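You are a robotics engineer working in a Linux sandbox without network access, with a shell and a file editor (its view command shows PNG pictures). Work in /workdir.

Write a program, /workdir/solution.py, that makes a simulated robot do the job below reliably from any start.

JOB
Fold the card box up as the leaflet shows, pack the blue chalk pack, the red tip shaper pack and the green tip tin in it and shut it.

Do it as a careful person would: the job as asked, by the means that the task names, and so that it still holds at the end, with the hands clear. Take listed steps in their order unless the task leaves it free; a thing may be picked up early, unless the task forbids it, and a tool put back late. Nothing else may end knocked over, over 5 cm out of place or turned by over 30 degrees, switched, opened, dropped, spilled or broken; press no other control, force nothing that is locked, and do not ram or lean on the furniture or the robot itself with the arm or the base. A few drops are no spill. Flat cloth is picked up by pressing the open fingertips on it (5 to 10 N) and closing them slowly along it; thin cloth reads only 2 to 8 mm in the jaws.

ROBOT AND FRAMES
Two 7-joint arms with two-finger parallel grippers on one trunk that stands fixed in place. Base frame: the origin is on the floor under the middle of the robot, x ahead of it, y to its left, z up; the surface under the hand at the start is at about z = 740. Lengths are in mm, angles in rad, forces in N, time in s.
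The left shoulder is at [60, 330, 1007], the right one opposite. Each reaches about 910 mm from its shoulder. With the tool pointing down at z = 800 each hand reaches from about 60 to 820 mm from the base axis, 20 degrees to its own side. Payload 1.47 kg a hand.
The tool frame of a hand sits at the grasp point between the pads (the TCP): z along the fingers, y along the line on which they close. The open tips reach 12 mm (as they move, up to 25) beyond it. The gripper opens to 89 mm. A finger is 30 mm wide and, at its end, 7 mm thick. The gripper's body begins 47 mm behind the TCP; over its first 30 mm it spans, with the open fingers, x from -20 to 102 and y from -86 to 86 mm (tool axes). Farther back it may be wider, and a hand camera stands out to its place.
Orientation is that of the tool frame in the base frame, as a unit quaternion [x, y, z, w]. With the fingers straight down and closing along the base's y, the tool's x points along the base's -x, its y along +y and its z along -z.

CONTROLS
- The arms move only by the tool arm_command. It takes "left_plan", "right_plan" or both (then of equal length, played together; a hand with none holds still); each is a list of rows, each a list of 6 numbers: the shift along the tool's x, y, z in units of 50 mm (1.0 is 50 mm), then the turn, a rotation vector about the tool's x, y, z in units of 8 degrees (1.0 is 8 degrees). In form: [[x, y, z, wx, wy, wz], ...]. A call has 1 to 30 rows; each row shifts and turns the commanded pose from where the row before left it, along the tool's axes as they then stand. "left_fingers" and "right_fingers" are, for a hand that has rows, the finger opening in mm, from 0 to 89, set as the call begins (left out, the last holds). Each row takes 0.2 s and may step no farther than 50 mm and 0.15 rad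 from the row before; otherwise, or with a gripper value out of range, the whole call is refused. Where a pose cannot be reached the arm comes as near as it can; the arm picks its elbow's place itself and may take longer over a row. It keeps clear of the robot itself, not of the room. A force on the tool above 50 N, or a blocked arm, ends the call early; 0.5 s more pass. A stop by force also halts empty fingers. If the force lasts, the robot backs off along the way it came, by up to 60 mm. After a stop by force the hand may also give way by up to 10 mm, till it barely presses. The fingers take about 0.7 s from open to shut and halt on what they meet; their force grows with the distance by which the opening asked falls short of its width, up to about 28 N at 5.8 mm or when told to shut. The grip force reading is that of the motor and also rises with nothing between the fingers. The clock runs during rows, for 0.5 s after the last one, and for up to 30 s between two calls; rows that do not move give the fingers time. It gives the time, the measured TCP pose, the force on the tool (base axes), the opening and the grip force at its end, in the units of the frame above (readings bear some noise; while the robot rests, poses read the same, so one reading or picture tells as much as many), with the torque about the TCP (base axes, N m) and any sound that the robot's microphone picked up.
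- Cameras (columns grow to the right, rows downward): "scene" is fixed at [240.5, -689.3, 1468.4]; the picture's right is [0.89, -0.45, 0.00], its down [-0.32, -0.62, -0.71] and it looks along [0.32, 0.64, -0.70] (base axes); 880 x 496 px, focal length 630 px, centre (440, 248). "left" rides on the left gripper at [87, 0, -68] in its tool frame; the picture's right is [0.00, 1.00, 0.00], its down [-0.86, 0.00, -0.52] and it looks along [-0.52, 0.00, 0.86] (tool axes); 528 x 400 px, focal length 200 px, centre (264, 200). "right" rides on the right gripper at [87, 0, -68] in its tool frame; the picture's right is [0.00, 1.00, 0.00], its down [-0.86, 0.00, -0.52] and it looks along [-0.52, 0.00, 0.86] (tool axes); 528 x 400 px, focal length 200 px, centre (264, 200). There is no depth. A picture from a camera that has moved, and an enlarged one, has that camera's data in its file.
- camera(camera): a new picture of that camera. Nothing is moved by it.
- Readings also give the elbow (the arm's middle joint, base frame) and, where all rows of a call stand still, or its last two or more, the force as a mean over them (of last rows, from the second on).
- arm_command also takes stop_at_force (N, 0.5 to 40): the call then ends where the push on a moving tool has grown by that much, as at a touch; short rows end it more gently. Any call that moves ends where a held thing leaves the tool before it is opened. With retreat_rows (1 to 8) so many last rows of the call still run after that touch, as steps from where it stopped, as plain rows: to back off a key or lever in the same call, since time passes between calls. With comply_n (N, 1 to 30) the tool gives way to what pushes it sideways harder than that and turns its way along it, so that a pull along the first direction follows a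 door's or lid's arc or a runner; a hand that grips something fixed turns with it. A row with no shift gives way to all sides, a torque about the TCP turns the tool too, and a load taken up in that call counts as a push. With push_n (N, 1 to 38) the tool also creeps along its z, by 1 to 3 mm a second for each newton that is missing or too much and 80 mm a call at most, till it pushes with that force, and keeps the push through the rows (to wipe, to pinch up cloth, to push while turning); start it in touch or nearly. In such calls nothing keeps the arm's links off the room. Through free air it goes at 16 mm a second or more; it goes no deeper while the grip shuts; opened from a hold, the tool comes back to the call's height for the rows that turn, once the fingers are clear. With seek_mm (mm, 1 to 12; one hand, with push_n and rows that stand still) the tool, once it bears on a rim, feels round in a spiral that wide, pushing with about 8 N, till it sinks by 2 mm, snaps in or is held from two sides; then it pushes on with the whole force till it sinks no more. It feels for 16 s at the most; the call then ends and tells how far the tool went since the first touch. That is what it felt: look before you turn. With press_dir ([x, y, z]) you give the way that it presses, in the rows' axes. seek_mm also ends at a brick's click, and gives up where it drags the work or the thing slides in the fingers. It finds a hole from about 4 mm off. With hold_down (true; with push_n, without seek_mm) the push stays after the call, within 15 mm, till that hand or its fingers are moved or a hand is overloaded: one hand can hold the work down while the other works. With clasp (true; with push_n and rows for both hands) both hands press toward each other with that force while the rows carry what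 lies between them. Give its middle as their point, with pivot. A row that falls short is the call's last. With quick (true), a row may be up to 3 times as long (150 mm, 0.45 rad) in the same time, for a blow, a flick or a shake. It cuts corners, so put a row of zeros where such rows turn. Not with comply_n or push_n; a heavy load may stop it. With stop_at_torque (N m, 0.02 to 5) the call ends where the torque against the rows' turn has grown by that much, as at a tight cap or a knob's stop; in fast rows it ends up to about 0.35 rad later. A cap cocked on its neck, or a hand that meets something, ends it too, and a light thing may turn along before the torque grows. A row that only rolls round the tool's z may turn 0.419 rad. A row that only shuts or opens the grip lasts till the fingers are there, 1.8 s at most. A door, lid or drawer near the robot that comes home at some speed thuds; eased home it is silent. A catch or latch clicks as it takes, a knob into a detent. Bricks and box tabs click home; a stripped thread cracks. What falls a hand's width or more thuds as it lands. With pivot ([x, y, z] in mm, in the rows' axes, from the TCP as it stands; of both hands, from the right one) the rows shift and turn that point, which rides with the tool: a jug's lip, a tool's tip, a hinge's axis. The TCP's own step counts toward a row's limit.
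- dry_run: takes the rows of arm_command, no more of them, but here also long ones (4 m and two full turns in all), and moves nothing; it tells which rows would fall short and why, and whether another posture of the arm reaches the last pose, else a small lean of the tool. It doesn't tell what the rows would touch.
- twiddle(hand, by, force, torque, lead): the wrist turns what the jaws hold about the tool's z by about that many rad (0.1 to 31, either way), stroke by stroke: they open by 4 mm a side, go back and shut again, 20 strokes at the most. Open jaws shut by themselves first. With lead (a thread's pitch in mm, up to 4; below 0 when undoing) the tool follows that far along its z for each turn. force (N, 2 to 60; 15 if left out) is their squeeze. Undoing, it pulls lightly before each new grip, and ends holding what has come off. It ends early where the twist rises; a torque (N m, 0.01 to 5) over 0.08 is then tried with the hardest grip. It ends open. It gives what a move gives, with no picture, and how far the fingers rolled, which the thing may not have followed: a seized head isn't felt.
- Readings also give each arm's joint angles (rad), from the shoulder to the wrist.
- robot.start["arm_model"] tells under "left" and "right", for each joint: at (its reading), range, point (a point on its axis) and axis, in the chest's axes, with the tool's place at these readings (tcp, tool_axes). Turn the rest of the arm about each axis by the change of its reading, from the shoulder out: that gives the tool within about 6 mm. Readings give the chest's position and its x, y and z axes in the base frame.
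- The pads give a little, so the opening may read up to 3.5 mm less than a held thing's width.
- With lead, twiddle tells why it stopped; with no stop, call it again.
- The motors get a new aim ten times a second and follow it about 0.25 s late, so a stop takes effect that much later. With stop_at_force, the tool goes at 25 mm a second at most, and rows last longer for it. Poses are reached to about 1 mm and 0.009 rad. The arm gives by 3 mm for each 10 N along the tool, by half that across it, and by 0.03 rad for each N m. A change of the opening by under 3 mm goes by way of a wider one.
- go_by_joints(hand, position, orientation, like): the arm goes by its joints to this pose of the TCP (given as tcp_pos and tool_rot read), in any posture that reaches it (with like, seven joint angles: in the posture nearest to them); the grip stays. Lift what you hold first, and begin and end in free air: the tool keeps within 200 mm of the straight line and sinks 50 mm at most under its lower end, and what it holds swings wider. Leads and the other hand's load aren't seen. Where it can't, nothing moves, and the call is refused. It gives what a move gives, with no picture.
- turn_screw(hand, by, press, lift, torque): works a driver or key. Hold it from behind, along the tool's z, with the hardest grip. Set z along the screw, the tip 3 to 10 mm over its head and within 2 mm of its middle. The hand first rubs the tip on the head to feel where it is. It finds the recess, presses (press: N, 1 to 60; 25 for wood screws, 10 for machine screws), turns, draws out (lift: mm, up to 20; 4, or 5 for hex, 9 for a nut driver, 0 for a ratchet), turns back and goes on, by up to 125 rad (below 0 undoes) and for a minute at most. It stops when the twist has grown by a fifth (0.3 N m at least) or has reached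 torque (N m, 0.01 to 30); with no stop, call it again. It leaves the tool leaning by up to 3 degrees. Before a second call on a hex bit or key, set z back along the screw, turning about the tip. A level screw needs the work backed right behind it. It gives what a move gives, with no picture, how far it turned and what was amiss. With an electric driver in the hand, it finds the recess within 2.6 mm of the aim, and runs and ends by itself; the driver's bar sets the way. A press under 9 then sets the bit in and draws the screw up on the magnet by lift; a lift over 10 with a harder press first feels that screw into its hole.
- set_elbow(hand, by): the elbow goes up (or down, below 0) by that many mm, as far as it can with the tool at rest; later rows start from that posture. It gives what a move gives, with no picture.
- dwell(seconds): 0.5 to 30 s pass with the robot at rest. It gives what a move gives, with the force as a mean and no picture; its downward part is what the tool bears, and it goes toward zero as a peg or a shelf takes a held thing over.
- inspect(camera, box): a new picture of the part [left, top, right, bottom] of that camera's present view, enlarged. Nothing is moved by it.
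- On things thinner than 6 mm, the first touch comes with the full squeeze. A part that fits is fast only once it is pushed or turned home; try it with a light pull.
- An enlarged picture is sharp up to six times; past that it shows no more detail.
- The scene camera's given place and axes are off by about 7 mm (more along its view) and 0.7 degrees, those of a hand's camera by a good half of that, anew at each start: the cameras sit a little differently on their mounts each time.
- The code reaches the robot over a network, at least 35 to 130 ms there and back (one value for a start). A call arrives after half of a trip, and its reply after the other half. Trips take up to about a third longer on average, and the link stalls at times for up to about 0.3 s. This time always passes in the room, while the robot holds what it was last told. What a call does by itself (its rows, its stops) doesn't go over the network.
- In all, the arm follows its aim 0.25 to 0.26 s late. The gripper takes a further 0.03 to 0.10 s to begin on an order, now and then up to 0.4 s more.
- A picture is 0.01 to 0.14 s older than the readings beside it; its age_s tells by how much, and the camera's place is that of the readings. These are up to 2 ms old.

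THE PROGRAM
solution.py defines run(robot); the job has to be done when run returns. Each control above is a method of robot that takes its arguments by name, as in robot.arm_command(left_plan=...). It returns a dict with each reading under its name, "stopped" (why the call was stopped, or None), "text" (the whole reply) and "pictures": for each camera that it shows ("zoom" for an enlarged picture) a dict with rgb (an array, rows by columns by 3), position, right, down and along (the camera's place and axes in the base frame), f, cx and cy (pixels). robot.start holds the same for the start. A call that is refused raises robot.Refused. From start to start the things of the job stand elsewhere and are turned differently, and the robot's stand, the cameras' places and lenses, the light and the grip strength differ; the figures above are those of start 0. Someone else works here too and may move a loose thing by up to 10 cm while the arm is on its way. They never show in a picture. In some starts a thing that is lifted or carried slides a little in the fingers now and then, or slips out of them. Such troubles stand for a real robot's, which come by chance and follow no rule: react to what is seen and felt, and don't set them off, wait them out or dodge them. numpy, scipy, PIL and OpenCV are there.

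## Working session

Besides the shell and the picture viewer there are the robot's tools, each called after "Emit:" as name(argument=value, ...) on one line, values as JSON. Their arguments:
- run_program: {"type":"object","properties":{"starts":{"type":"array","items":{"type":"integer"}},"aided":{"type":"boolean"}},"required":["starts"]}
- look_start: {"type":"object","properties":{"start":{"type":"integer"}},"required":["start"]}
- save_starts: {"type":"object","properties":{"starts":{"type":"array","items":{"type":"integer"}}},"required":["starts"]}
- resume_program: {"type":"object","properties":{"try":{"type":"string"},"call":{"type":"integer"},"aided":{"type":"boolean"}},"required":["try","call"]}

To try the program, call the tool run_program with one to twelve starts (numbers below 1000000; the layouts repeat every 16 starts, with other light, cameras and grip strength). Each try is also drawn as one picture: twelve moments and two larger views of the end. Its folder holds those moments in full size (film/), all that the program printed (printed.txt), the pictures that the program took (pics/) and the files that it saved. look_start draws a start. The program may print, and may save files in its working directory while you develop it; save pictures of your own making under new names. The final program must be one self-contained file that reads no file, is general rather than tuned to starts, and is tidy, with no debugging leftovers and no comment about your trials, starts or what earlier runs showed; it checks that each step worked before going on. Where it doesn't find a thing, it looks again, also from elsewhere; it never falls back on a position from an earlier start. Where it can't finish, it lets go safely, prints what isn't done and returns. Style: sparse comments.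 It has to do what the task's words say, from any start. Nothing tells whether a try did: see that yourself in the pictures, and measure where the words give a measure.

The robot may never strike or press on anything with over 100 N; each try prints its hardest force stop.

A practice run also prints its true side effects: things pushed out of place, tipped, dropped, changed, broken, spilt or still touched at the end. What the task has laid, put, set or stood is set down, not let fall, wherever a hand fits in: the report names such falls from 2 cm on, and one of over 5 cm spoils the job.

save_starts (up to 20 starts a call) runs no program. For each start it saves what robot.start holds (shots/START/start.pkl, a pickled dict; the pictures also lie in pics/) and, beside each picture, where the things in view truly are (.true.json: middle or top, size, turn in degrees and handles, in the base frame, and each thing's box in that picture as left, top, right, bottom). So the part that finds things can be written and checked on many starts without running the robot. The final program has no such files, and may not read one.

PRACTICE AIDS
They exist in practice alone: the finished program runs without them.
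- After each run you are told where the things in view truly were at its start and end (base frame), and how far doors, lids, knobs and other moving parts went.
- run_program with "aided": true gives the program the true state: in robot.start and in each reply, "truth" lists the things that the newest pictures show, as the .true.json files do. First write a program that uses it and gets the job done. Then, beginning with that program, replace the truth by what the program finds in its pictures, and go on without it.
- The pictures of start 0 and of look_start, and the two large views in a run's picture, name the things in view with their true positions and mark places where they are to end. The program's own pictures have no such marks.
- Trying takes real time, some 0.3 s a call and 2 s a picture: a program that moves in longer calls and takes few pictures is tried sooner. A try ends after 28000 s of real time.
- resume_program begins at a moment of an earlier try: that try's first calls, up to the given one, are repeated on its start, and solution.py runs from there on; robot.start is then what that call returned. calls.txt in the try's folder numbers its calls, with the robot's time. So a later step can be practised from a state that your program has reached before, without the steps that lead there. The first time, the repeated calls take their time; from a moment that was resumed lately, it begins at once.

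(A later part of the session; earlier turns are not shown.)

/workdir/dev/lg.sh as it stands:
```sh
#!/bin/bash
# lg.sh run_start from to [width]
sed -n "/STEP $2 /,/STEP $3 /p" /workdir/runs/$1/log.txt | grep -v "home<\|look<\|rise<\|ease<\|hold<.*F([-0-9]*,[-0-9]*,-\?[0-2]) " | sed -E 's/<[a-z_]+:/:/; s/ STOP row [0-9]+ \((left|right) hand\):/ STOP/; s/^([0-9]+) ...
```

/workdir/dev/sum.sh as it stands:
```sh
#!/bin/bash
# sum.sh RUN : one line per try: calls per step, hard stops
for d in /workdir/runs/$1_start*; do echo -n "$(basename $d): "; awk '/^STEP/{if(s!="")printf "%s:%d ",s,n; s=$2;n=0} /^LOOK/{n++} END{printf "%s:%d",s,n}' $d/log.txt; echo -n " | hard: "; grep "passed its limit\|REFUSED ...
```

Emit:
run_program(starts=[2,3,12,4,5,8], aided=true)

```text
start 2: the program ran to its end; ended at 508 s after 266 calls; force stops 15, the hardest at 70 N; side effects: none; picture: runs/046_start2/film.png
truly, at the start (base frame, mm): card box middle [566.0, -44.0, 741.0], turned -120.0 degrees; blue chalk pack middle [523.0, 148.0, 752.0], turned -53.0 degrees; card box inside top [567.0, -44.0, 743.0], turned -120.0 degrees; red tip shaper pack middle [529.0, 213.0, 750.0], turned 7.0 degrees; green tip tin middle [506.0, -253.0, 749.0], turned 109.0 degrees; card box left front ear middle [541.0, 95.0, 741.0], turned to -0.0 degrees (shut 90.0, open 0.0); card box inner wall middle [447.0, 25.0, 741.0], turned to -0.0 degrees (shut 90.0, open 0.0); card box wall top middle [468.0, 13.0, 741.0], turned to -0.0 degrees (shut 90.0, open 0.0); card box front wall middle [489.0, 0.0, 741.0], turned to -0.0 degrees (shut 90.0, open 0.0); card box left side middle [620.0, 50.0, 741.0], turned to 0.0 degrees (shut 90.0, open 0.0); card box right front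 ear middle [434.0, -92.0, 741.0], turned to -0.0 degrees (shut 90.0, open 0.0); card box right side middle [512.0, -137.0, 741.0], turned to 0.0 degrees (shut 90.0, open 0.0); card box left back ear middle [696.0, 6.0, 741.0], turned to 0.0 degrees (shut 90.0, open 0.0); card box right back ear middle [588.0, -181.0, 741.0], turned to 0.0 degrees (shut 90.0, open 0.0); card box back wall middle [642.0, -87.0, 741.0], turned to 0.0 degrees (shut 90.0, open 0.0)
truly, at the end (base frame, mm): card box middle [477.0, 16.0, 741.0], turned -101.0 degrees; blue chalk pack middle [429.0, 224.0, 752.0], turned -52.0 degrees; card box inside top [479.0, 16.0, 743.0], turned -101.0 degrees; red tip shaper pack middle [529.0, 213.0, 750.0], turned 7.0 degrees; green tip tin middle [506.0, -253.0, 749.0], turned 109.0 degrees; card box right back ear middle [537.0, -100.0, 763.0], turned to -44.5 degrees (shut 90.0, open 0.0); card box left back ear middle [576.0, 101.0, 764.0], turned to -44.4 degrees (shut 90.0, open 0.0); card box left side middle [493.0, 99.0, 763.0], turned to 94.7 degrees (shut 90.0, open 0.0); card box right side middle [461.0, -68.0, 763.0], turned to 91.7 degrees (shut 90.0, open 0.0); card box right lid wing middle [630.0, -113.0, 742.0], turned to 0.1 degrees (shut 90.0, open 0.0); card box left front ear middle [428.0, 84.0, 761.0], turned to 94.3 degrees (shut 90.0, open 0.0); card box inner wall middle [393.0, 32.0, 802.0], turned to 7.0 degrees (shut 90.0, open 0.0); card box right front ear middle [404.0, -30.0, 762.0], turned to 88.4 degrees (shut 90.0, open 0.0); card box back wall middle [564.0, 0.0, 741.0], turned to 0.0 degrees (shut 90.0, open 0.0); card box wall top middle [386.0, 33.0, 779.0], turned to 49.2 degrees (shut 90.0, open 0.0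); card box left lid wing middle [667.0, 80.0, 742.0], turned to 0.1 degrees (shut 90.0, open 0.0)
truly, parts that move: card box left front ear turns from 90 (shut) to 0 (open) degrees: -0 at the start, -78.9 to 94.5 on the way, 94.3 at the end; card box inner wall turns from 90 (shut) to 0 (open) degrees: -0 at the start, -0 to 18.2 on the way, 7 at the end; card box wall top turns from 90 (shut) to 0 (open) degrees: -0 at the start, -0 to 85.6 on the way, 49.2 at the end; card box front wall turns from 90 (shut) to 0 (open) degrees: -0 at the start, -0.2 to 90.8 on the way, 51.5 at the end; card box left side turns from 90 (shut) to 0 (open) degrees: 0 at the start, 0 to 160.8 on the way, 94.7 at the end; card box right front ear turns from 90 (shut) to 0 (open) degrees: -0 at the start, -78.9 to 150.9 on the way, 88.4 at the end; card box right side turns from 90 (shut) to 0 (open) degrees: 0 at the start, 0 to 160.9 on the way, 91.7 at the end; card box left back ear turns from 90 (shut) to 0 (open) degrees: 0 at the start, -78.9 to 0.5 on the way, -44.4 at the end
FAILED 5 lock the front wall the front wall did not double over call 262
end step 5 calls 266 t 508s real 471s

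start 3: the program ran to its end; ended at 659 s after 332 calls; force stops 0; side effects: none; picture: runs/046_start3/film.png
truly, at the start (base frame, mm): card box middle [517.0, 67.0, 741.0], turned -94.0 degrees; blue chalk pack middle [489.0, 287.0, 752.0], turned 136.0 degrees; card box inside top [519.0, 67.0, 743.0], turned -94.0 degrees; red tip shaper pack middle [772.0, 310.0, 750.0], turned -31.0 degrees; green tip tin middle [527.0, -129.0, 749.0], turned 94.0 degrees; card box right front ear middle [419.0, -34.0, 741.0], turned to -0.0 degrees (shut 90.0, open 0.0); card box left front ear middle [435.0, 182.0, 741.0], turned to -0.0 degrees (shut 90.0, open 0.0); card box left side middle [525.0, 175.0, 741.0], turned to 0.0 degrees (shut 90.0, open 0.0); card box right side middle [509.0, -40.0, 741.0], turned to 0.0 degrees (shut 90.0, open 0.0); card box wall top middle [404.0, 75.0, 741.0], turned to -0.0 degrees (shut 90.0, open 0.0); card box inner wall middle [380.0, 77.0, 741.0], turned to -0.0 degrees (shut 90.0, open 0.0); card box front wall middle [429.0, 74.0, 741.0], turned to -0.0 degrees (shut 90.0, open 0.0); card box left back ear middle [612.0, 169.0, 741.0], turned to 0.0 degrees (shut 90.0, open 0.0); card box right back ear middle [597.0, -46.0, 741.0], turned to 0.0 degrees (shut 90.0, open 0.0); card box back wall middle [605.0, 61.0, 741.0], turned to -0.0 degrees (shut 90.0, open 0.0); card box left lid wing middle [698.0, 153.0, 741.0], turned to 0.0 degrees (shut 90.0, open 0.0)
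truly, at the end (base frame, mm): card box middle [496.0, 20.0, 741.0], turned -78.0 degrees; blue chalk pack middle [489.0, 287.0, 752.0], turned 136.0 degrees; card box inside top [497.0, 21.0, 743.0], turned -78.0 degrees; red tip shaper pack middle [772.0, 310.0, 750.0], turned -31.0 degrees; green tip tin middle [508.0, -221.0, 749.0], turned 94.0 degrees; card box left lid wing middle [588.0, 121.0, 837.0], turned to 103.5 degrees (shut 90.0, open 0.0); card box lid flap middle [652.0, 55.0, 898.0], turned to 1.4 degrees (shut 90.0, open 0.0); card box right lid wing middle [622.0, -32.0, 837.0], turned to 103.1 degrees (shut 90.0, open 0.0); card box lid middle [617.0, 47.0, 828.0], turned to 15.5 degrees (shut 90.0, open 0.0); card box right side middle [514.0, -64.0, 763.0], turned to 91.5 degrees (shut 90.0, open 0.0); card box left back ear middle [545.0, 95.0, 763.0], turned to 88.2 degrees (shut 90.0, open 0.0); card box left side middle [477.0, 105.0, 763.0], turned to 90.1 degrees (shut 90.0, open 0.0); card box right back ear middle [570.0, -26.0, 762.0], turned to 91.1 degrees (shut 90.0, open 0.0); screw-on tip middle [586.0, -325.0, 755.0], turned -90.0 degrees; cracked ferrule middle [633.0, -325.0, 759.0], turned -90.0 degrees; card box back wall middle [575.0, 38.0, 757.0], turned to 47.1 degrees (shut 90.0, open 0.0)
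truly, parts that move: card box right front ear turns from 90 (shut) to 0 (open) degrees: -0 at the start, -78.9 to 148.4 on the way, 89.6 at the end; card box left front ear turns from 90 (shut) to 0 (open) degrees: -0 at the start, -78.9 to 144.4 on the way, 89.6 at the end; card box left side turns from 90 (shut) to 0 (open) degrees: 0 at the start, 0 to 160.9 on the way, 90.1 at the end; card box right side turns from 90 (shut) to 0 (open) degrees: 0 at the start, -0.1 to 161 on the way, 91.5 at the end; card box wall top turns from 90 (shut) to 0 (open) degrees: -0 at the start, -0 to 98.6 on the way, 81.2 at the end; card box inner wall turns from 90 (shut) to 0 (open) degrees: -0 at the start, -0 to 111.4 on the way, 97.7 at the end; card box front wall turns from 90 (shut) to 0 (open) degrees: -0 at the start, -0.3 to 90.7 on the way, 89.4 at the end; card box left back ear turns from 90 (shut) to 0 (open) degrees: 0 at the start, -78.9 to 150.7 on the way, 88.2 at the end
FAILED 8 fold the lid's wings and flap a hand could not get to its place call 328
end step 8 calls 332 t 659s real 604s

start 12: the program ran to its end; ended at 628 s after 343 calls; force stops 0; side effects: none; picture: runs/046_start12/film.png
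truly, at the start (base frame, mm): card box middle [390.0, 30.0, 741.0], turned -95.0 degrees; blue chalk pack middle [337.0, 241.0, 752.0], turned 83.0 degrees; card box inside top [392.0, 30.0, 743.0], turned -95.0 degrees; red tip shaper pack middle [619.0, 190.0, 750.0], turned 16.0 degrees; green tip tin middle [412.0, -214.0, 749.0], turned 47.0 degrees; card box right back ear middle [467.0, -86.0, 741.0], turned to 0.0 degrees (shut 90.0, open 0.0); card box right side middle [380.0, -78.0, 741.0], turned to 0.0 degrees (shut 90.0, open 0.0); card box left side middle [400.0, 138.0, 741.0], turned to 0.0 degrees (shut 90.0, open 0.0); card box right lid wing middle [554.0, -84.0, 741.0], turned to 0.0 degrees (shut 90.0, open 0.0); card box left back ear middle [488.0, 129.0, 741.0], turned to 0.0 degrees (shut 90.0, open 0.0); card box left front ear middle [311.0, 146.0, 741.0], turned to -0.0 degrees (shut 90.0, open 0.0); card box right front ear middle [290.0, -69.0, 741.0], turned to -0.0 degrees (shut 90.0, open 0.0); card box back wall middle [478.0, 22.0, 741.0], turned to -0.0 degrees (shut 90.0, open 0.0); card box lid middle [561.0, 14.0, 741.0], turned to -0.0 degrees (shut 90.0, open 0.0); card box left lid wing middle [573.0, 111.0, 741.0], turned to 0.0 degrees (shut 90.0, open 0.0); card box front wall middle [302.0, 38.0, 741.0], turned to -0.0 degrees (shut 90.0, open 0.0)
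truly, at the end (base frame, mm): card box middle [454.0, 18.0, 741.0], turned -89.0 degrees; blue chalk pack middle [337.0, 241.0, 752.0], turned 83.0 degrees; card box inside top [456.0, 18.0, 743.0], turned -89.0 degrees; red tip shaper pack middle [618.0, 232.0, 750.0], turned 16.0 degrees; green tip tin middle [412.0, -214.0, 749.0], turned 47.0 degrees; card box left back ear middle [533.0, 123.0, 762.0], turned to -44.4 degrees (shut 90.0, open 0.0); card box right back ear middle [536.0, -83.0, 764.0], turned to -44.2 degrees (shut 90.0, open 0.0); card box left side middle [453.0, 105.0, 763.0], turned to 88.1 degrees (shut 90.0, open 0.0); card box right side middle [455.0, -67.0, 763.0], turned to 94.5 degrees (shut 90.0, open 0.0); card box left front ear middle [388.0, 77.0, 764.0], turned to 85.5 degrees (shut 90.0, open 0.0); card box left lid wing middle [627.0, 118.0, 742.0], turned to 0.1 degrees (shut 90.0, open 0.0); card box right front ear middle [394.0, -41.0, 761.0], turned to 94.3 degrees (shut 90.0, open 0.0); card box right lid wing middle [629.0, -78.0, 742.0], turned to 0.1 degrees (shut 90.0, open 0.0); card box inner wall middle [367.0, 17.0, 802.0], turned to 7.9 degrees (shut 90.0, open 0.0); card box back wall middle [542.0, 19.0, 742.0], turned to 0.0 degrees (shut 90.0, open 0.0); card box wall top middle [361.0, 17.0, 778.0], turned to 47.2 degrees (shut 90.0, open 0.0)
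truly, parts that move: card box right back ear turns from 90 (shut) to 0 (open) degrees: 0 at the start, -78.9 to 0.1 on the way, -44.2 at the end; card box right side turns from 90 (shut) to 0 (open) degrees: 0 at the start, -0.1 to 160.8 on the way, 94.5 at the end; card box left side turns from 90 (shut) to 0 (open) degrees: 0 at the start, 0 to 160.8 on the way, 88.1 at the end; card box right lid wing turns from 90 (shut) to 0 (open) degrees: 0 at the start, 0 to 0.1 on the way, 0.1 at the end; card box left back ear turns from 90 (shut) to 0 (open) degrees: 0 at the start, -78.9 to 0.8 on the way, -44.4 at the end; card box left front ear turns from 90 (shut) to 0 (open) degrees: -0 at the start, -78.9 to 143.9 on the way, 85.5 at the end; card box right front ear turns from 90 (shut) to 0 (open) degrees: -0 at the start, -78.9 to 94.5 on the way, 94.3 at the end; card box back wall turns from 90 (shut) to 0 (open) degrees: -0 at the start, -0 to 1 on the way, 0 at the end
FAILED 5 lock the front wall the front wall did not double over call 339
end step 5 calls 343 t 628s real 572s

start 4: the program ran to its end; ended at 569 s after 336 calls; force stops 0; side effects: none; picture: runs/046_start4/film.png
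truly, at the start (base frame, mm): card box middle [588.0, -26.0, 741.0], turned -106.0 degrees; blue chalk pack middle [526.0, 196.0, 752.0], turned -123.0 degrees; card box inside top [589.0, -26.0, 743.0], turned -106.0 degrees; red tip shaper pack middle [708.0, 161.0, 750.0], turned 142.0 degrees; green tip tin middle [647.0, -238.0, 749.0], turned 162.0 degrees; card box right side middle [557.0, -129.0, 741.0], turned to 0.0 degrees (shut 90.0, open 0.0); card box right front ear middle [471.0, -104.0, 741.0], turned to -0.0 degrees (shut 90.0, open 0.0); card box right back ear middle [641.0, -154.0, 741.0], turned to 0.0 degrees (shut 90.0, open 0.0); card box front wall middle [503.0, -1.0, 741.0], turned to -0.0 degrees (shut 90.0, open 0.0); card box wall top middle [479.0, 6.0, 741.0], turned to -0.0 degrees (shut 90.0, open 0.0); card box right lid wing middle [727.0, -168.0, 741.0], turned to 0.0 degrees (shut 90.0, open 0.0); card box inner wall middle [455.0, 13.0, 741.0], turned to 0.0 degrees (shut 90.0, open 0.0); card box back wall middle [672.0, -50.0, 741.0], turned to -0.0 degrees (shut 90.0, open 0.0); card box left front ear middle [531.0, 103.0, 741.0], turned to -0.0 degrees (shut 90.0, open 0.0); screw-on tip middle [586.0, -475.0, 755.0], turned -90.0 degrees; cracked ferrule middle [633.0, -475.0, 759.0], turned -90.0 degrees
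truly, at the end (base frame, mm): card box middle [471.0, -6.0, 741.0], turned -92.0 degrees; blue chalk pack middle [526.0, 196.0, 752.0], turned -123.0 degrees; card box inside top [473.0, -6.0, 743.0], turned -92.0 degrees; red tip shaper pack middle [630.0, 215.0, 750.0], turned 144.0 degrees; green tip tin middle [647.0, -238.0, 749.0], turned 162.0 degrees; card box left back ear middle [554.0, 95.0, 763.0], turned to -44.6 degrees (shut 90.0, open 0.0); card box right back ear middle [549.0, -111.0, 763.0], turned to -44.3 degrees (shut 90.0, open 0.0); card box left side middle [473.0, 80.0, 763.0], turned to 91.2 degrees (shut 90.0, open 0.0); card box right side middle [469.0, -92.0, 763.0], turned to 91.2 degrees (shut 90.0, open 0.0); card box right lid wing middle [642.0, -108.0, 742.0], turned to 0.1 degrees (shut 90.0, open 0.0); card box left front ear middle [408.0, 55.0, 762.0], turned to 88.0 degrees (shut 90.0, open 0.0); card box left lid wing middle [647.0, 88.0, 742.0], turned to 0.0 degrees (shut 90.0, open 0.0); card box right front ear middle [405.0, -63.0, 762.0], turned to 88.3 degrees (shut 90.0, open 0.0); card box inner wall middle [398.0, -4.0, 785.0], turned to 66.1 degrees (shut 90.0, open 0.0); card box back wall middle [559.0, -8.0, 742.0], turned to 0.0 degrees (shut 90.0, open 0.0); card box wall top middle [377.0, -3.0, 777.0], turned to 54.0 degrees (shut 90.0, open 0.0)
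truly, parts that move: card box right side turns from 90 (shut) to 0 (open) degrees: 0 at the start, 0 to 160.7 on the way, 91.2 at the end; card box right front ear turns from 90 (shut) to 0 (open) degrees: -0 at the start, -78.8 to 151.4 on the way, 88.3 at the end; card box right back ear turns from 90 (shut) to 0 (open) degrees: 0 at the start, -78.7 to 0.1 on the way, -44.3 at the end; card box front wall turns from 90 (shut) to 0 (open) degrees: -0 at the start, -0.8 to 90.7 on the way, 48.8 at the end; card box wall top turns from 90 (shut) to 0 (open) degrees: -0 at the start, -0 to 98.3 on the way, 54 at the end; card box right lid wing turns from 90 (shut) to 0 (open) degrees: 0 at the start, 0 to 0.1 on the way, 0.1 at the end; card box inner wall turns from 90 (shut) to 0 (open) degrees: 0 at the start, 0 to 113.4 on the way, 66.1 at the end; card box back wall turns from 90 (shut) to 0 (open) degrees: -0 at the start, -0 to 1.7 on the way, 0 at the end
FAILED 5 lock the front wall it did not stay as it should call 332
end step 5 calls 336 t 569s real 527s

start 5: the program ran to its end; ended at 578 s after 356 calls; force stops 0; side effects: none; picture: runs/046_start5/film.png
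truly, at the start (base frame, mm): card box middle [532.0, -31.0, 741.0], turned -111.0 degrees; blue chalk pack middle [534.0, 220.0, 752.0], turned -111.0 degrees; card box inside top [534.0, -31.0, 743.0], turned -111.0 degrees; red tip shaper pack middle [737.0, 153.0, 750.0], turned -128.0 degrees; green tip tin middle [572.0, -231.0, 749.0], turned -48.0 degrees; card box right side middle [493.0, -132.0, 741.0], turned to 0.0 degrees (shut 90.0, open 0.0); card box right front ear middle [409.0, -99.0, 741.0], turned to -0.0 degrees (shut 90.0, open 0.0); card box right back ear middle [575.0, -163.0, 741.0], turned to 0.0 degrees (shut 90.0, open 0.0); card box left front ear middle [487.0, 103.0, 741.0], turned to -0.0 degrees (shut 90.0, open 0.0); card box front wall middle [450.0, 1.0, 741.0], turned to -0.0 degrees (shut 90.0, open 0.0); card box wall top middle [427.0, 10.0, 741.0], turned to -0.0 degrees (shut 90.0, open 0.0); card box inner wall middle [404.0, 19.0, 741.0], turned to -0.0 degrees (shut 90.0, open 0.0); card box back wall middle [614.0, -63.0, 741.0], turned to -0.0 degrees (shut 90.0, open 0.0); card box left side middle [571.0, 70.0, 741.0], turned to 0.0 degrees (shut 90.0, open 0.0); card box right lid wing middle [659.0, -185.0, 741.0], turned to 0.0 degrees (shut 90.0, open 0.0); card box lid middle [692.0, -93.0, 741.0], turned to -0.0 degrees (shut 90.0, open 0.0)
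truly, at the end (base frame, mm): card box middle [471.0, 20.0, 741.0], turned -92.0 degrees; blue chalk pack middle [534.0, 220.0, 752.0], turned -111.0 degrees; card box inside top [473.0, 20.0, 743.0], turned -92.0 degrees; red tip shaper pack middle [712.0, 233.0, 750.0], turned -128.0 degrees; green tip tin middle [572.0, -231.0, 749.0], turned -48.0 degrees; card box left back ear middle [556.0, 120.0, 763.0], turned to -44.4 degrees (shut 90.0, open 0.0); card box right back ear middle [548.0, -87.0, 763.0], turned to -44.5 degrees (shut 90.0, open 0.0); card box left side middle [475.0, 106.0, 763.0], turned to 90.8 degrees (shut 90.0, open 0.0); card box right side middle [468.0, -66.0, 763.0], turned to 91.1 degrees (shut 90.0, open 0.0); card box left front ear middle [409.0, 81.0, 763.0], turned to 87.7 degrees (shut 90.0, open 0.0); card box right lid wing middle [641.0, -85.0, 742.0], turned to 0.1 degrees (shut 90.0, open 0.0); card box left lid wing middle [649.0, 111.0, 742.0], turned to 0.1 degrees (shut 90.0, open 0.0); card box right front ear middle [405.0, -37.0, 762.0], turned to 87.9 degrees (shut 90.0, open 0.0); card box inner wall middle [399.0, 23.0, 785.0], turned to 64.8 degrees (shut 90.0, open 0.0); card box back wall middle [559.0, 16.0, 742.0], turned to 0.0 degrees (shut 90.0, open 0.0); card box wall top middle [378.0, 23.0, 778.0], turned to 54.4 degrees (shut 90.0, open 0.0)
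truly, parts that move: card box right side turns from 90 (shut) to 0 (open) degrees: 0 at the start, -0.1 to 160.8 on the way, 91.1 at the end; card box right front ear turns from 90 (shut) to 0 (open) degrees: -0 at the start, -78.9 to 149.7 on the way, 87.9 at the end; card box right back ear turns from 90 (shut) to 0 (open) degrees: 0 at the start, -78.9 to 0.1 on the way, -44.5 at the end; card box left front ear turns from 90 (shut) to 0 (open) degrees: -0 at the start, -78.9 to 147.1 on the way, 87.7 at the end; card box front wall turns from 90 (shut) to 0 (open) degrees: -0 at the start, -0.2 to 90.7 on the way, 49.8 at the end; card box wall top turns from 90 (shut) to 0 (open) degrees: -0 at the start, -0 to 98.3 on the way, 54.4 at the end; card box inner wall turns from 90 (shut) to 0 (open) degrees: -0 at the start, -0 to 114.4 on the way, 64.8 at the end; card box back wall turns from 90 (shut) to 0 (open) degrees: -0 at the start, -0 to 2.3 on the way, 0 at the end
FAILED 5 lock the front wall it did not stay as it should call 352
end step 5 calls 356 t 578s real 504s

start 8: the program ran to its end; ended at 567 s after 341 calls; force stops 0; side effects: none; picture: runs/046_start8/film.png
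truly, at the start (base frame, mm): card box middle [474.0, 46.0, 741.0], turned -106.0 degrees; blue chalk pack middle [541.0, 319.0, 752.0], turned 165.0 degrees; card box inside top [476.0, 46.0, 743.0], turned -106.0 degrees; red tip shaper pack middle [666.0, 177.0, 750.0], turned -167.0 degrees; green tip tin middle [542.0, -169.0, 749.0], turned 100.0 degrees; card box left front ear middle [418.0, 176.0, 741.0], turned to -0.0 degrees (shut 90.0, open 0.0); card box left side middle [505.0, 150.0, 741.0], turned to 0.0 degrees (shut 90.0, open 0.0); card box left back ear middle [589.0, 125.0, 741.0], turned to 0.0 degrees (shut 90.0, open 0.0); card box front wall middle [389.0, 71.0, 741.0], turned to -0.0 degrees (shut 90.0, open 0.0); card box wall top middle [366.0, 78.0, 741.0], turned to -0.0 degrees (shut 90.0, open 0.0); card box right front ear middle [357.0, -32.0, 741.0], turned to -0.0 degrees (shut 90.0, open 0.0); card box right side middle [443.0, -57.0, 741.0], turned to 0.0 degrees (shut 90.0, open 0.0); card box inner wall middle [342.0, 85.0, 741.0], turned to 0.0 degrees (shut 90.0, open 0.0); card box right back ear middle [528.0, -82.0, 741.0], turned to 0.0 degrees (shut 90.0, open 0.0); card box back wall middle [559.0, 21.0, 741.0], turned to -0.0 degrees (shut 90.0, open 0.0); card box left lid wing middle [669.0, 91.0, 741.0], turned to 0.0 degrees (shut 90.0, open 0.0)
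truly, at the end (base frame, mm): card box middle [436.0, -12.0, 742.0], turned -93.0 degrees; blue chalk pack middle [541.0, 319.0, 752.0], turned 165.0 degrees; card box inside top [437.0, -12.0, 743.0], turned -93.0 degrees; red tip shaper pack middle [666.0, 177.0, 750.0], turned -167.0 degrees; green tip tin middle [599.0, -261.0, 749.0], turned 100.0 degrees; card box right back ear middle [510.0, -119.0, 763.0], turned to -44.2 degrees (shut 90.0, open 0.0); card box left back ear middle [522.0, 86.0, 763.0], turned to -44.6 degrees (shut 90.0, open 0.0); card box left side middle [441.0, 74.0, 763.0], turned to 91.6 degrees (shut 90.0, open 0.0); card box right side middle [430.0, -98.0, 763.0], turned to 91.6 degrees (shut 90.0, open 0.0); card box right lid wing middle [603.0, -120.0, 742.0], turned to 0.1 degrees (shut 90.0, open 0.0); card box left front ear middle [375.0, 51.0, 762.0], turned to 88.2 degrees (shut 90.0, open 0.0); cracked ferrule middle [533.0, -375.0, 759.0], turned -90.0 degrees; screw-on tip middle [486.0, -375.0, 755.0], turned -90.0 degrees; card box left lid wing middle [615.0, 76.0, 742.0], turned to 0.0 degrees (shut 90.0, open 0.0); card box right front ear middle [368.0, -67.0, 762.0], turned to 88.2 degrees (shut 90.0, open 0.0); card box inner wall middle [361.0, -7.0, 785.0], turned to 71.4 degrees (shut 90.0, open 0.0)
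truly, parts that move: card box left front ear turns from 90 (shut) to 0 (open) degrees: -0 at the start, -78.9 to 151.4 on the way, 88.2 at the end; card box left side turns from 90 (shut) to 0 (open) degrees: 0 at the start, 0 to 160.8 on the way, 91.6 at the end; card box left back ear turns from 90 (shut) to 0 (open) degrees: 0 at the start, -78.9 to 0.5 on the way, -44.6 at the end; card box front wall turns from 90 (shut) to 0 (open) degrees: -0 at the start, -0.5 to 90.6 on the way, 47.7 at the end; card box wall top turns from 90 (shut) to 0 (open) degrees: -0 at the start, -0 to 98.4 on the way, 47.4 at the end; card box right front ear turns from 90 (shut) to 0 (open) degrees: -0 at the start, -78.6 to 151.8 on the way, 88.2 at the end; card box right side turns from 90 (shut) to 0 (open) degrees: 0 at the start, -0.1 to 160.6 on the way, 91.6 at the end; card box inner wall turns from 90 (shut) to 0 (open) degrees: 0 at the start, 0 to 131.6 on the way, 71.4 at the end
FAILED 5 lock the front wall it did not stay as it should call 337
end step 5 calls 341 t 567s real 525s
```

```bash
cd /workdir; dev/sum.sh 046; for s in 4 3; do echo == $s; dev/lg.sh 046_start$s 5 6 130 | grep -v "slide\|hold" | sed -n 8,36p; done
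```

```text
046_start12: 0:0 1:2 2:2 3:2 4:2 5:4 | hard: 
046_start2: 0:0 1:3 2:2 3:2 4:2 5:3 | hard: 183/roll 184/squeeze 185/squeeze 186/squeeze 187/squeeze 213/roll 214/squeeze 215/squeeze 216/squeeze 217/squeeze 244/roll 245/squeeze 246/squeeze 247/squeeze 248/squeeze 
046_start3: 0:0 1:2 2:2 3:2 4:2 5:2 6:2 7:1 8:4 | hard: 
046_start4: 0:0 1:2 2:2 3:2 4:2 5:4 | hard: 
046_start5: 0:0 1:2 2:2 3:2 4:2 5:4 | hard: 
046_start8: 0:0 1:2 2:2 3:2 4:2 5:4 | hard: 
== 4
198 roll: R(-1,-60,80) F(-0,-0,4) w40 | b(0,1,-0)
199 roll: R(-1,-57,61) F(-1,0,3) w40 | WT=90 b(0,1,-0)
200 roll: R(-2,-54,42) F(1,1,5) w37 | WT=98 IW=34 b(0,1,-0)
201 squeeze: R(-2,-54,38) F(0,2,3) w30 | FW=89 IW=56 b(0,1,-0)
202 squeeze: R(-2,-61,40) F(2,-4,11) w12 | FW=91 WT=70 IW=110 b(0,1,-0)
203 squeeze: R(1,-66,41) F(-3,12,-11) w10 | WT=68 b(1,-2,-0,t1)
204 squeeze: R(1,-66,40) F(1,3,-3) w9 | WT=69 b(1,-2,-0)
205 grip: R(1,-66,40) F(-0,-1,-0) w24 | IW=109 b(1,-2,-0)
206 squeeze: R(-1,-82,97) F(0,-0,-1) w24 | FW=88 WT=67 IW=100 b(1,-2,-0)
207 snap: R(-0,-72,95) F(-1,0,-0) w0 | RFE=88 FW=52 WT=53 IW=63 b(1,-2,-0)
208 snap: R(-1,-68,78) F(-1,-0,1) w0 | b(1,-2,-0)
209 snap: R(0,-69,70) F(-1,-0,2) w0 | WT=57 IW=66 b(1,-2,-0)
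210 snap: R(0,-69,69) F(1,-3,7) w0 | b(1,-2,-0)
211 snap: R(0,-69,69) F(4,-4,12) w0 | b(1,-2,-0)
212 snap: R(0,-68,69) F(6,-8,20) w0 | LFE=91 RFE=91 b(1,-2,-0)
213 snap: R(0,-68,69) F(8,-8,26) w0 | LFE=94 RFE=94 b(1,-2,-0)
214 snap: R(0,-71,104) F(0,-0,-0) w0 | LFE=88 RFE=88 FW=50 WT=54 IW=63 b(1,-2,-0)
215 snap: R(44,-73,95) F(0,1,-0) w0 | b(1,-2,-0)
216 snap: R(45,-68,78) F(-1,0,0) w0 | b(1,-2,-0)
217 snap: R(46,-68,70) F(-0,-0,1) w0 | WT=57 IW=66 b(1,-2,-0)
218 snap: R(46,-68,69) F(3,-3,8) w0 | b(1,-2,-0)
219 snap: R(46,-68,69) F(7,-8,18) w0 | LFE=91 RFE=91 b(1,-2,-0)
220 snap: R(46,-68,69) F(7,-8,23) w0 | LFE=94 RFE=94 b(1,-2,-0)
221 snap: R(46,-72,103) F(0,1,0) w0 | LFE=88 RFE=88 WT=54 IW=63 b(1,-2,-0)
222 snap: R(-46,-72,95) F(-0,-0,-0) w0 | b(1,-2,-0)
223 snap: R(-46,-70,77) F(1,-0,0) w0 | b(1,-2,-0)
224 snap: R(-45,-68,70) F(1,-1,2) w0 | FW=48 WT=58 IW=67 b(1,-2,-0)
225 snap: R(-45,-68,70) F(-0,-1,5) w0 | b(1,-2,-0)
226 snap: R(-45,-68,69) F(3,-4,11) w0 | b(1,-2,-0)
== 3
174 roll: R(-2,-59,80) F(-0,-1,3) w40 | WT=58 b(0,2,-0)
175 roll: R(-2,-56,62) F(0,-1,3) w40 | WT=89 b(0,2,-0)
176 roll: R(-2,-52,44) F(1,1,8) w38 | WT=99 IW=36 b(0,2,-0)
177 squeeze: R(-2,-53,43) F(1,2,3) w30 STOP the held thing left the tool;  J[[-1.7, -0.5, 2.4, 2.1, 0.5, 0.6, 2.0], [0.3, 0.7, 0.2
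178 squeeze: R(-1,-53,35) F(0,2,3) w30 | IW=59 b(0,2,-0)
179 squeeze: R(-1,-59,37) F(2,-3,9) w13 | FW=91 WT=70 IW=110 b(0,2,-0)
180 squeeze: R(1,-65,38) F(-2,11,-11) w10 | WT=68 b(1,-2,-0,t1)
181 squeeze: R(1,-65,37) F(0,3,-4) w9 | WT=70 b(1,-2,-0)
182 grip: R(1,-65,37) F(-1,-0,-1) w25 | WT=74 IW=104 b(1,-2,-0)
183 squeeze: R(-0,-80,94) F(-0,1,0) w25 | b(1,-2,-0)
184 snap: R(0,-72,95) F(1,1,-0) w0 | b(1,-2,-0)
185 snap: R(0,-70,76) F(-0,0,-1) w0 | b(1,-2,-0)
186 snap: R(-1,-71,70) F(0,-0,2) w0 | WT=78 IW=101 b(1,-2,-0)
187 snap: R(-1,-70,70) F(1,-2,8) w0 [heard: click, click] | WT=80 IW=99 b(1,-2,-0)
188 snap: R(-1,-69,70) F(6,-4,16) w0 | b(1,-2,-0)
189 snap: R(-1,-69,70) F(7,-8,24) w0 | LFE=91 RFE=91 b(1,-1,-0)
190 snap: R(0,-73,104) F(-0,0,-1) w0 | b(1,-1,-0)
LOOK 198 0.87 (-10,482,-1) err(0.2,0.4,0.0) FW=89/89 WT=84/80 IW=95/98 1.4s
STEP 6 fold the back ears in
```

```bash
cd /workdir; for s in 2 12; do echo == $s; dev/lg.sh 046_start$s 3 4 140 | grep -v "slide"; done
```

```text
== 2
STEP 3 fold the front ears in
107 hold: L(-25,47,30) F(1,-0,33) w0 | b(0,0,-0)
108 sweep: R(123,-57,90) F(-0,0,0) w0 | b(0,0,-0)
109 sweep: R(125,-57,33) F(1,-1,-1) w0 | b(0,0,-0)
110 sweep: R(57,-43,32) F(-1,-0,-1) w0 | RS=88 RFE=151 b(0,0,-0)
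111 sweep: | b(0,0,-0)
112 sweep: R(68,-93,90) F(0,0,0) w0 | RFE=88 b(0,0,-0)
113 nudge: R(119,-13,49) F(-0,-1,0) w0 | b(0,0,-0)
114 nudge: R(100,-17,48) F(3,1,-1) w0 | RS=92 b(0,0,-0)
115 nudge: R(116,-16,96) F(0,1,-0) w0 | b(0,0,-0)
LOOK 123 0.91 (-7,363,-1) err(0.5,0.4,0.4) RS=93/92 RFE=90/88 1.5s
127 hold: R(26,47,30) F(-0,-0,33) w0 | b(-1,-0,-0)
128 sweep: L(-125,-56,89) F(0,-0,1) w0 | b(-1,-0,-0)
129 sweep: L(-124,-56,32) F(0,0,0) w0 | b(-1,-0,-0)
130 sweep: L(-62,-55,32) F(-7,-18,5) w0 | LS=94 LFE=94 b(-4,15,-7)
131 sweep: | b(-4,16,-8)
132 sweep: L(-64,-86,91) F(-0,-0,0) w0 | b(-5,15,-8)
133 nudge: L(-120,-13,48) F(-0,1,-0) w0 | b(-5,14,-8)
134 nudge: L(-106,-19,49) F(-15,-3,6) w0 | b(-3,12,-7)
135 nudge: L(-110,-13,96) F(1,1,-0) w0 | b(-3,12,-7)
LOOK 142 0.92 (-9,363,-8) err(0.2,0.2,0.3) LS=96/95 LFE=94/94 1.4s
STEP 4 raise the front wall
== 12
STEP 3 fold the front ears in
104 hold: L(-25,47,30) F(-1,-1,34) w0 | b(-1,1,-1)
105 sweep: R(128,-56,88) F(-0,0,0) w0 | b(-1,1,-1)
106 sweep: R(124,-58,90) F(-0,1,-0) w0 | b(-1,1,-1)
107 sweep: R(122,-58,34) F(-1,0,1) w0 | b(-1,1,-1)
108 sweep: R(125,-58,32) F(1,-1,-0) w0 | b(-1,1,-1)
109 sweep: R(62,-53,31) F(8,-22,6) w0 | RS=94 RFE=94 b(4,17,7)
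110 sweep: | b(4,18,8)
111 sweep: R(63,-83,92) F(1,0,0) w0 | b(5,15,8)
112 nudge: R(124,-14,49) F(-1,0,0) w0 | b(5,14,8)
113 nudge: R(105,-22,48) F(21,-5,10) w0 | b(2,12,6)
114 nudge: R(110,-13,94) F(-1,0,-0) w0 | b(2,12,6)
LOOK 124 0.97 (-0,273,6) err(1.6,0.1,0.5) RS=95/95 RFE=94/94 1.8s
129 hold: R(25,46,30) F(1,-0,33) w0 | b(-2,0,-1)
130 sweep: L(-125,-57,88) F(1,-1,-0) w0 | b(-2,0,-1)
131 sweep: L(-126,-58,33) F(-0,-0,-1) w0 | b(-2,0,-1)
132 sweep: L(-55,-43,35) F(1,0,1) w0 | LS=88 LFE=144 b(-2,0,-1)
133 sweep: | b(-2,0,-1)
134 sweep: L(-69,-92,90) F(-1,-0,1) w0 | LFE=84 b(-2,0,-1)
135 nudge: L(-117,-13,48) F(-0,1,-1) w0 | b(-2,0,-1)
136 nudge: L(-102,-17,49) F(-3,1,-0) w0 | LS=92 b(-2,0,-1)
137 nudge: L(-117,-16,96) F(-0,-1,0) w0 | b(-2,0,-1)
LOOK 146 0.98 (2,269,5) err(1.2,-0.2,0.4) LS=93/92 LFE=84/84 1.5s
STEP 4 raise the front wall
```

```bash
cd /workdir; grep "^LOOK" runs/046_start3/log.txt | tail -9 | cut -c1-100;  dev/lg.sh 046_start3 6 9 250 | grep -v "F([-01]*,[-01]*,[-01]*) w[0-9]* | b\|curl\|sweep" | head -50
```

```text
LOOK 164 0.82 (-7,488,-2) err(0.6,-0.4,0.4) 0.6s
LOOK 198 0.87 (-10,482,-1) err(0.2,0.4,0.0) FW=89/89 WT=84/80 IW=95/98 1.4s
LOOK 214 0.89 (-10,485,-0) err(0.2,-0.3,1.0) RBE=92/92 1.1s
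LOOK 230 0.87 (-11,485,1) err(0.7,-0.2,1.1) LBE=86/88 1.3s
LOOK 251 0.77 (-12,485,1) err(0.0,0.3,0.1) BW=49/47 LID=13/15 1.0s
LOOK 273 0.84 (-8,486,1) err(0.3,0.4,0.3) RW=98/103 1.7s
LOOK 304 0.84 (-21,496,13) err(-0.7,0.3,1.1) LW=100/104 FL=-0/1 1.8s
LOOK 316 0.86 (-21,496,13) err(-0.5,0.3,1.2) LW=112/104 FL=-0/1 1.9s
LOOK 328 0.89 (-20,496,13) err(-0.4,0.1,1.3) LW=106/104 FL=4/1 1.6s
STEP 6 fold the back ears in
202 pinch_front: L(-66,-62,46) F(-1,-2,7) w10 | b(-1,2,-0)
LOOK 214 0.89 (-10,485,-0) err(0.2,-0.3,1.0) RBE=92/92 1.1s
218 pinch_front: R(65,-63,45) F(-1,-1,5) w10 | b(-2,0,0)
LOOK 230 0.87 (-11,485,1) err(0.7,-0.2,1.1) LBE=86/88 1.3s
STEP 7 raise the back wall
234 pinch_front: R(65,-63,46) F(2,-1,8) w10 | b(-1,1,-0)
238 lift_lid: R(67,-63,47) F(2,-0,1) w10 L(-101,163,72) F(-3,0,-2) w0 | LID=8 LW=5 b(2,4,-2,t3)
239 lift_lid: L(-92,130,106) F(-3,0,-2) w0 | b(2,3,-2,t3)
240 lift_lid: L(-91,80,124) F(-2,1,-1) w0 | LW=3 b(0,1,-1,t2)
241 lift_lid: L(-91,37,122) F(-1,3,-0) w0 | LBE=90 LID=32 LW=-0 b(-3,-3,1,t2)
242 lift_lid: | b(-3,-3,1,t1)
243 lift_lid: L(-92,170,109) F(-0,0,0) w0 | LBE=88 LID=16 b(-1,0,-0,t1)
244 lift_lid: L(-178,169,145) F(-0,-0,1) w0 | BW=47 b(-1,0,-0,t1)
LOOK 251 0.77 (-12,485,1) err(0.0,0.3,0.1) BW=49/47 LID=13/15 1.0s
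STEP 8 fold the lid's wings and flap
254 grip: L(-60,145,142) F(1,-1,-0) w3 | BW=49 b(-0,-1,-0)
268 leave_lid: R(80,126,118) F(0,-0,-0) w84 | BW=46 RW=103 b(4,1,-0)
LOOK 273 0.84 (-8,486,1) err(0.3,0.4,0.3) RW=98/103 1.7s
291 bend_flap: R(82,192,174) F(-1,1,0) w0 [right hand out of reach, approached as far as the arm can: row 1 (row 1: the arm is stretched; short by 12.0 mm and 0.0 rad)] | b(-0,1,1)
292 bend_flap: R(71,191,174) F(1,-0,0) w0 [right hand out of reach, approached as far as the arm can: row 1 (row 1: the arm is stretched; short by 13.0 mm and 0.0 rad)] | b(-0,1,1)
293 bend_flap: R(66,190,174) F(-1,-0,-0) w0 [right hand out of reach, approached as far as the arm can: row 1 (row 1: the arm is stretched; short by 32.0 mm and 0.0 rad)] | b(-0,1,1)
294 withdraw: R(71,191,178) F(-0,-0,-0) w0 [right hand out of reach, approached as far as the arm can: row 1 (row 1: the arm is stretched; short by 7.0 mm and 0.0 rad)] | b(-0,1,1)
296 grip: L(-81,135,112) F(0,-1,-0) w32 | BW=44 LID=15 LW=125 b(6,0,-2)
297 withdraw: L(-119,149,141) F(-0,0,-1) w32 | BW=46 LW=107 b(-12,24,6,t3)
LOOK 304 0.84 (-21,496,13) err(-0.7,0.3,1.1) LW=100/104 FL=-0/1 1.8s
305 pinch_lid: R(183,94,196) F(1,0,-0) w80 [right hand out of reach, approached as far as the arm can: row 10 (row 10: the arm is stretched; short by 11.0 mm and 0.087 rad)] | b(1,-0,-1)
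306 pinch_lid: R(183,94,196) F(-1,0,1) w80 [right hand out of reach, approached as far as the arm can: row 1 (row 1: the arm is stretched; short by 12.0 mm and 0.105 rad)] | b(1,-0,-1)
307 pinch_lid: R(183,94,196) F(0,0,0) w80 [right hand out of reach, approached as far as the arm can: row 1 (row 1: the arm is stretched; short by 12.0 mm and 0.105 rad)] | b(1,-0,-1)
311 withdraw: R(183,94,197) F(-0,-0,1) w88 [right hand out of reach, approached as far as the arm can: row 1 (row 1: the arm is stretched; short by 12.0 mm and 0.0 rad)] | b(1,-0,-1)
LOOK 316 0.86 (-21,496,13) err(-0.5,0.3,1.2) LW=112/104 FL=-0/1 1.9s
317 pinch_lid: R(179,95,197) F(-0,-0,0) w80 [right hand out of reach, approached as far as the arm can: row 9 (row 9: the arm is stretched; short by 4.0 mm and 0.017 rad)] | b(0,-0,-1)
318 pinch_lid: R(179,95,197) F(-0,0,0) w80 [right hand out of reach, approached as far as the arm can: row 1 (row 1: the arm is stretched; short by 12.0 mm and 0.122 rad)] | b(0,-0,-1)
319 pinch_lid: R(179,95,197) F(-0,-0,-1) w80 [right hand out of reach, approached as far as the arm can: row 1 (row 1: the arm is stretched; short by 12.0 mm and 0.122 rad)] | b(0,-0,-1)
323 withdraw: R(179,95,198) F(-0,-0,1) w88 [right hand out of reach, approached as far as the arm can: row 1 (row 1: the arm is stretched; short by 12.0 mm and 0.0 rad)] | b(0,-0,-1)
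LOOK 328 0.89 (-20,496,13) err(-0.4,0.1,1.3) LW=106/104 FL=4/1 1.6s
```

```bash
cd /workdir; grep -n "ease\|REFUSED" runs/046_start3/log.txt | cut -c1-200 | tail; sed -n '/^286 /,/^292 /p' runs/046_start3/log.txt | cut -c1-170; grep -c ease runs/04[36]_start*/log.txt | tr '\n' ' '; ls runs/046_start3/pics | tail -5; cat runs/046_start3/pics/$(ls runs/046_start3/pics | grep json | tail -1) | head -c 600
```

```text
56:57 116s crease<raise_sides: R(115,-15,90) F(1,0,0) w0 | RS=82 b(-1,2,-0)
71:73 144s crease<raise_sides: L(-138,-15,89) F(0,1,1) w0 | b(-1,2,-1)
72:74 148s crease<raise_sides: L(-75,-14,48) F(-3,0,4) w0 | LS=135 LFE=-1 b(-1,2,-1)
73:75 155s crease<raise_sides: L(-65,-14,36) F(-7,-6,23) w0 | LS=161 LFE=-79 LBE=-79 b(-1,2,0)
74:76 162s crease<raise_sides: L(-65,-13,36) F(-6,-6,21) w0 | b(0,3,0)
75:77 163s crease<raise_sides: L(-77,-15,45) F(-1,-0,1) w0 | LS=136 LFE=-45 LBE=-45 b(0,3,0)
76:78 166s crease<raise_sides: L(-115,-15,89) F(0,-0,0) w0 | LS=82 b(0,3,0)
142:146 309s ease<home: R(190,54,212) F(1,-0,1) w0 | b(2,2,-1)
187:192 384s ease<home: R(190,55,209) F(-0,-0,-0) w0 | b(1,-1,-0)
294:301 622s ease<home: R(190,55,209) F(0,1,0) w0 | b(-12,10,11)
286 591s curl<fold_lid_edges: L(-79,134,112) F(1,-2,-1) w7 | LW=172 b(-0,-0,-0)
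287 599s curl<fold_lid_edges: | b(-1,-1,-0)
288 601s leave_lid<fold_lid_edges: R(60,150,140) F(0,0,0) w70 | b(-1,1,1)
289 602s leave_lid<fold_lid_edges: R(167,172,186) F(-1,0,-1) w70 | b(-0,1,1)
290 605s bend_flap<fold_lid_edges: R(105,193,174) F(-0,1,-0) w0 | b(-0,1,1)
291 606s bend_flap<fold_lid_edges: R(82,192,174) F(-1,1,0) w0 [right hand out of reach, approached as far as the arm can: row 1 (row 1: the arm is stretched; short by 12.
292 607s bend_flap<fold_lid_edges: R(71,191,174) F(1,-0,0) w0 [right hand out of reach, approached as far as the arm can: row 1 (row 1: the arm is stretched; short by 13.
runs/043_start10/log.txt:28 runs/043_start12/log.txt:26 runs/043_start2/log.txt:16 runs/043_start3/log.txt:16 runs/043_start6/log.txt:24 runs/043_start7/log.txt:24 runs/046_start12/log.txt:20 runs/046_start2/log.txt:19 runs/046_start3/log.txt:18 runs/046_start4/log.txt:21 runs/046_start5/log.txt:20 runs/046_start8/log.txt:20 361_left.png
373_right.json
373_right.png
374_left.json
374_left.png
{"position": [637.7, 210.1, 1017.2], "right": [-0.0033, -1.0, -0.0041], "down": [-0.8553, 0.0006, 0.5181], "along": [-0.5181, 0.0053, -0.8553], "f": 199.7, "cx": 264.0, "cy": 200.0, "age_s": 0.049}
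```

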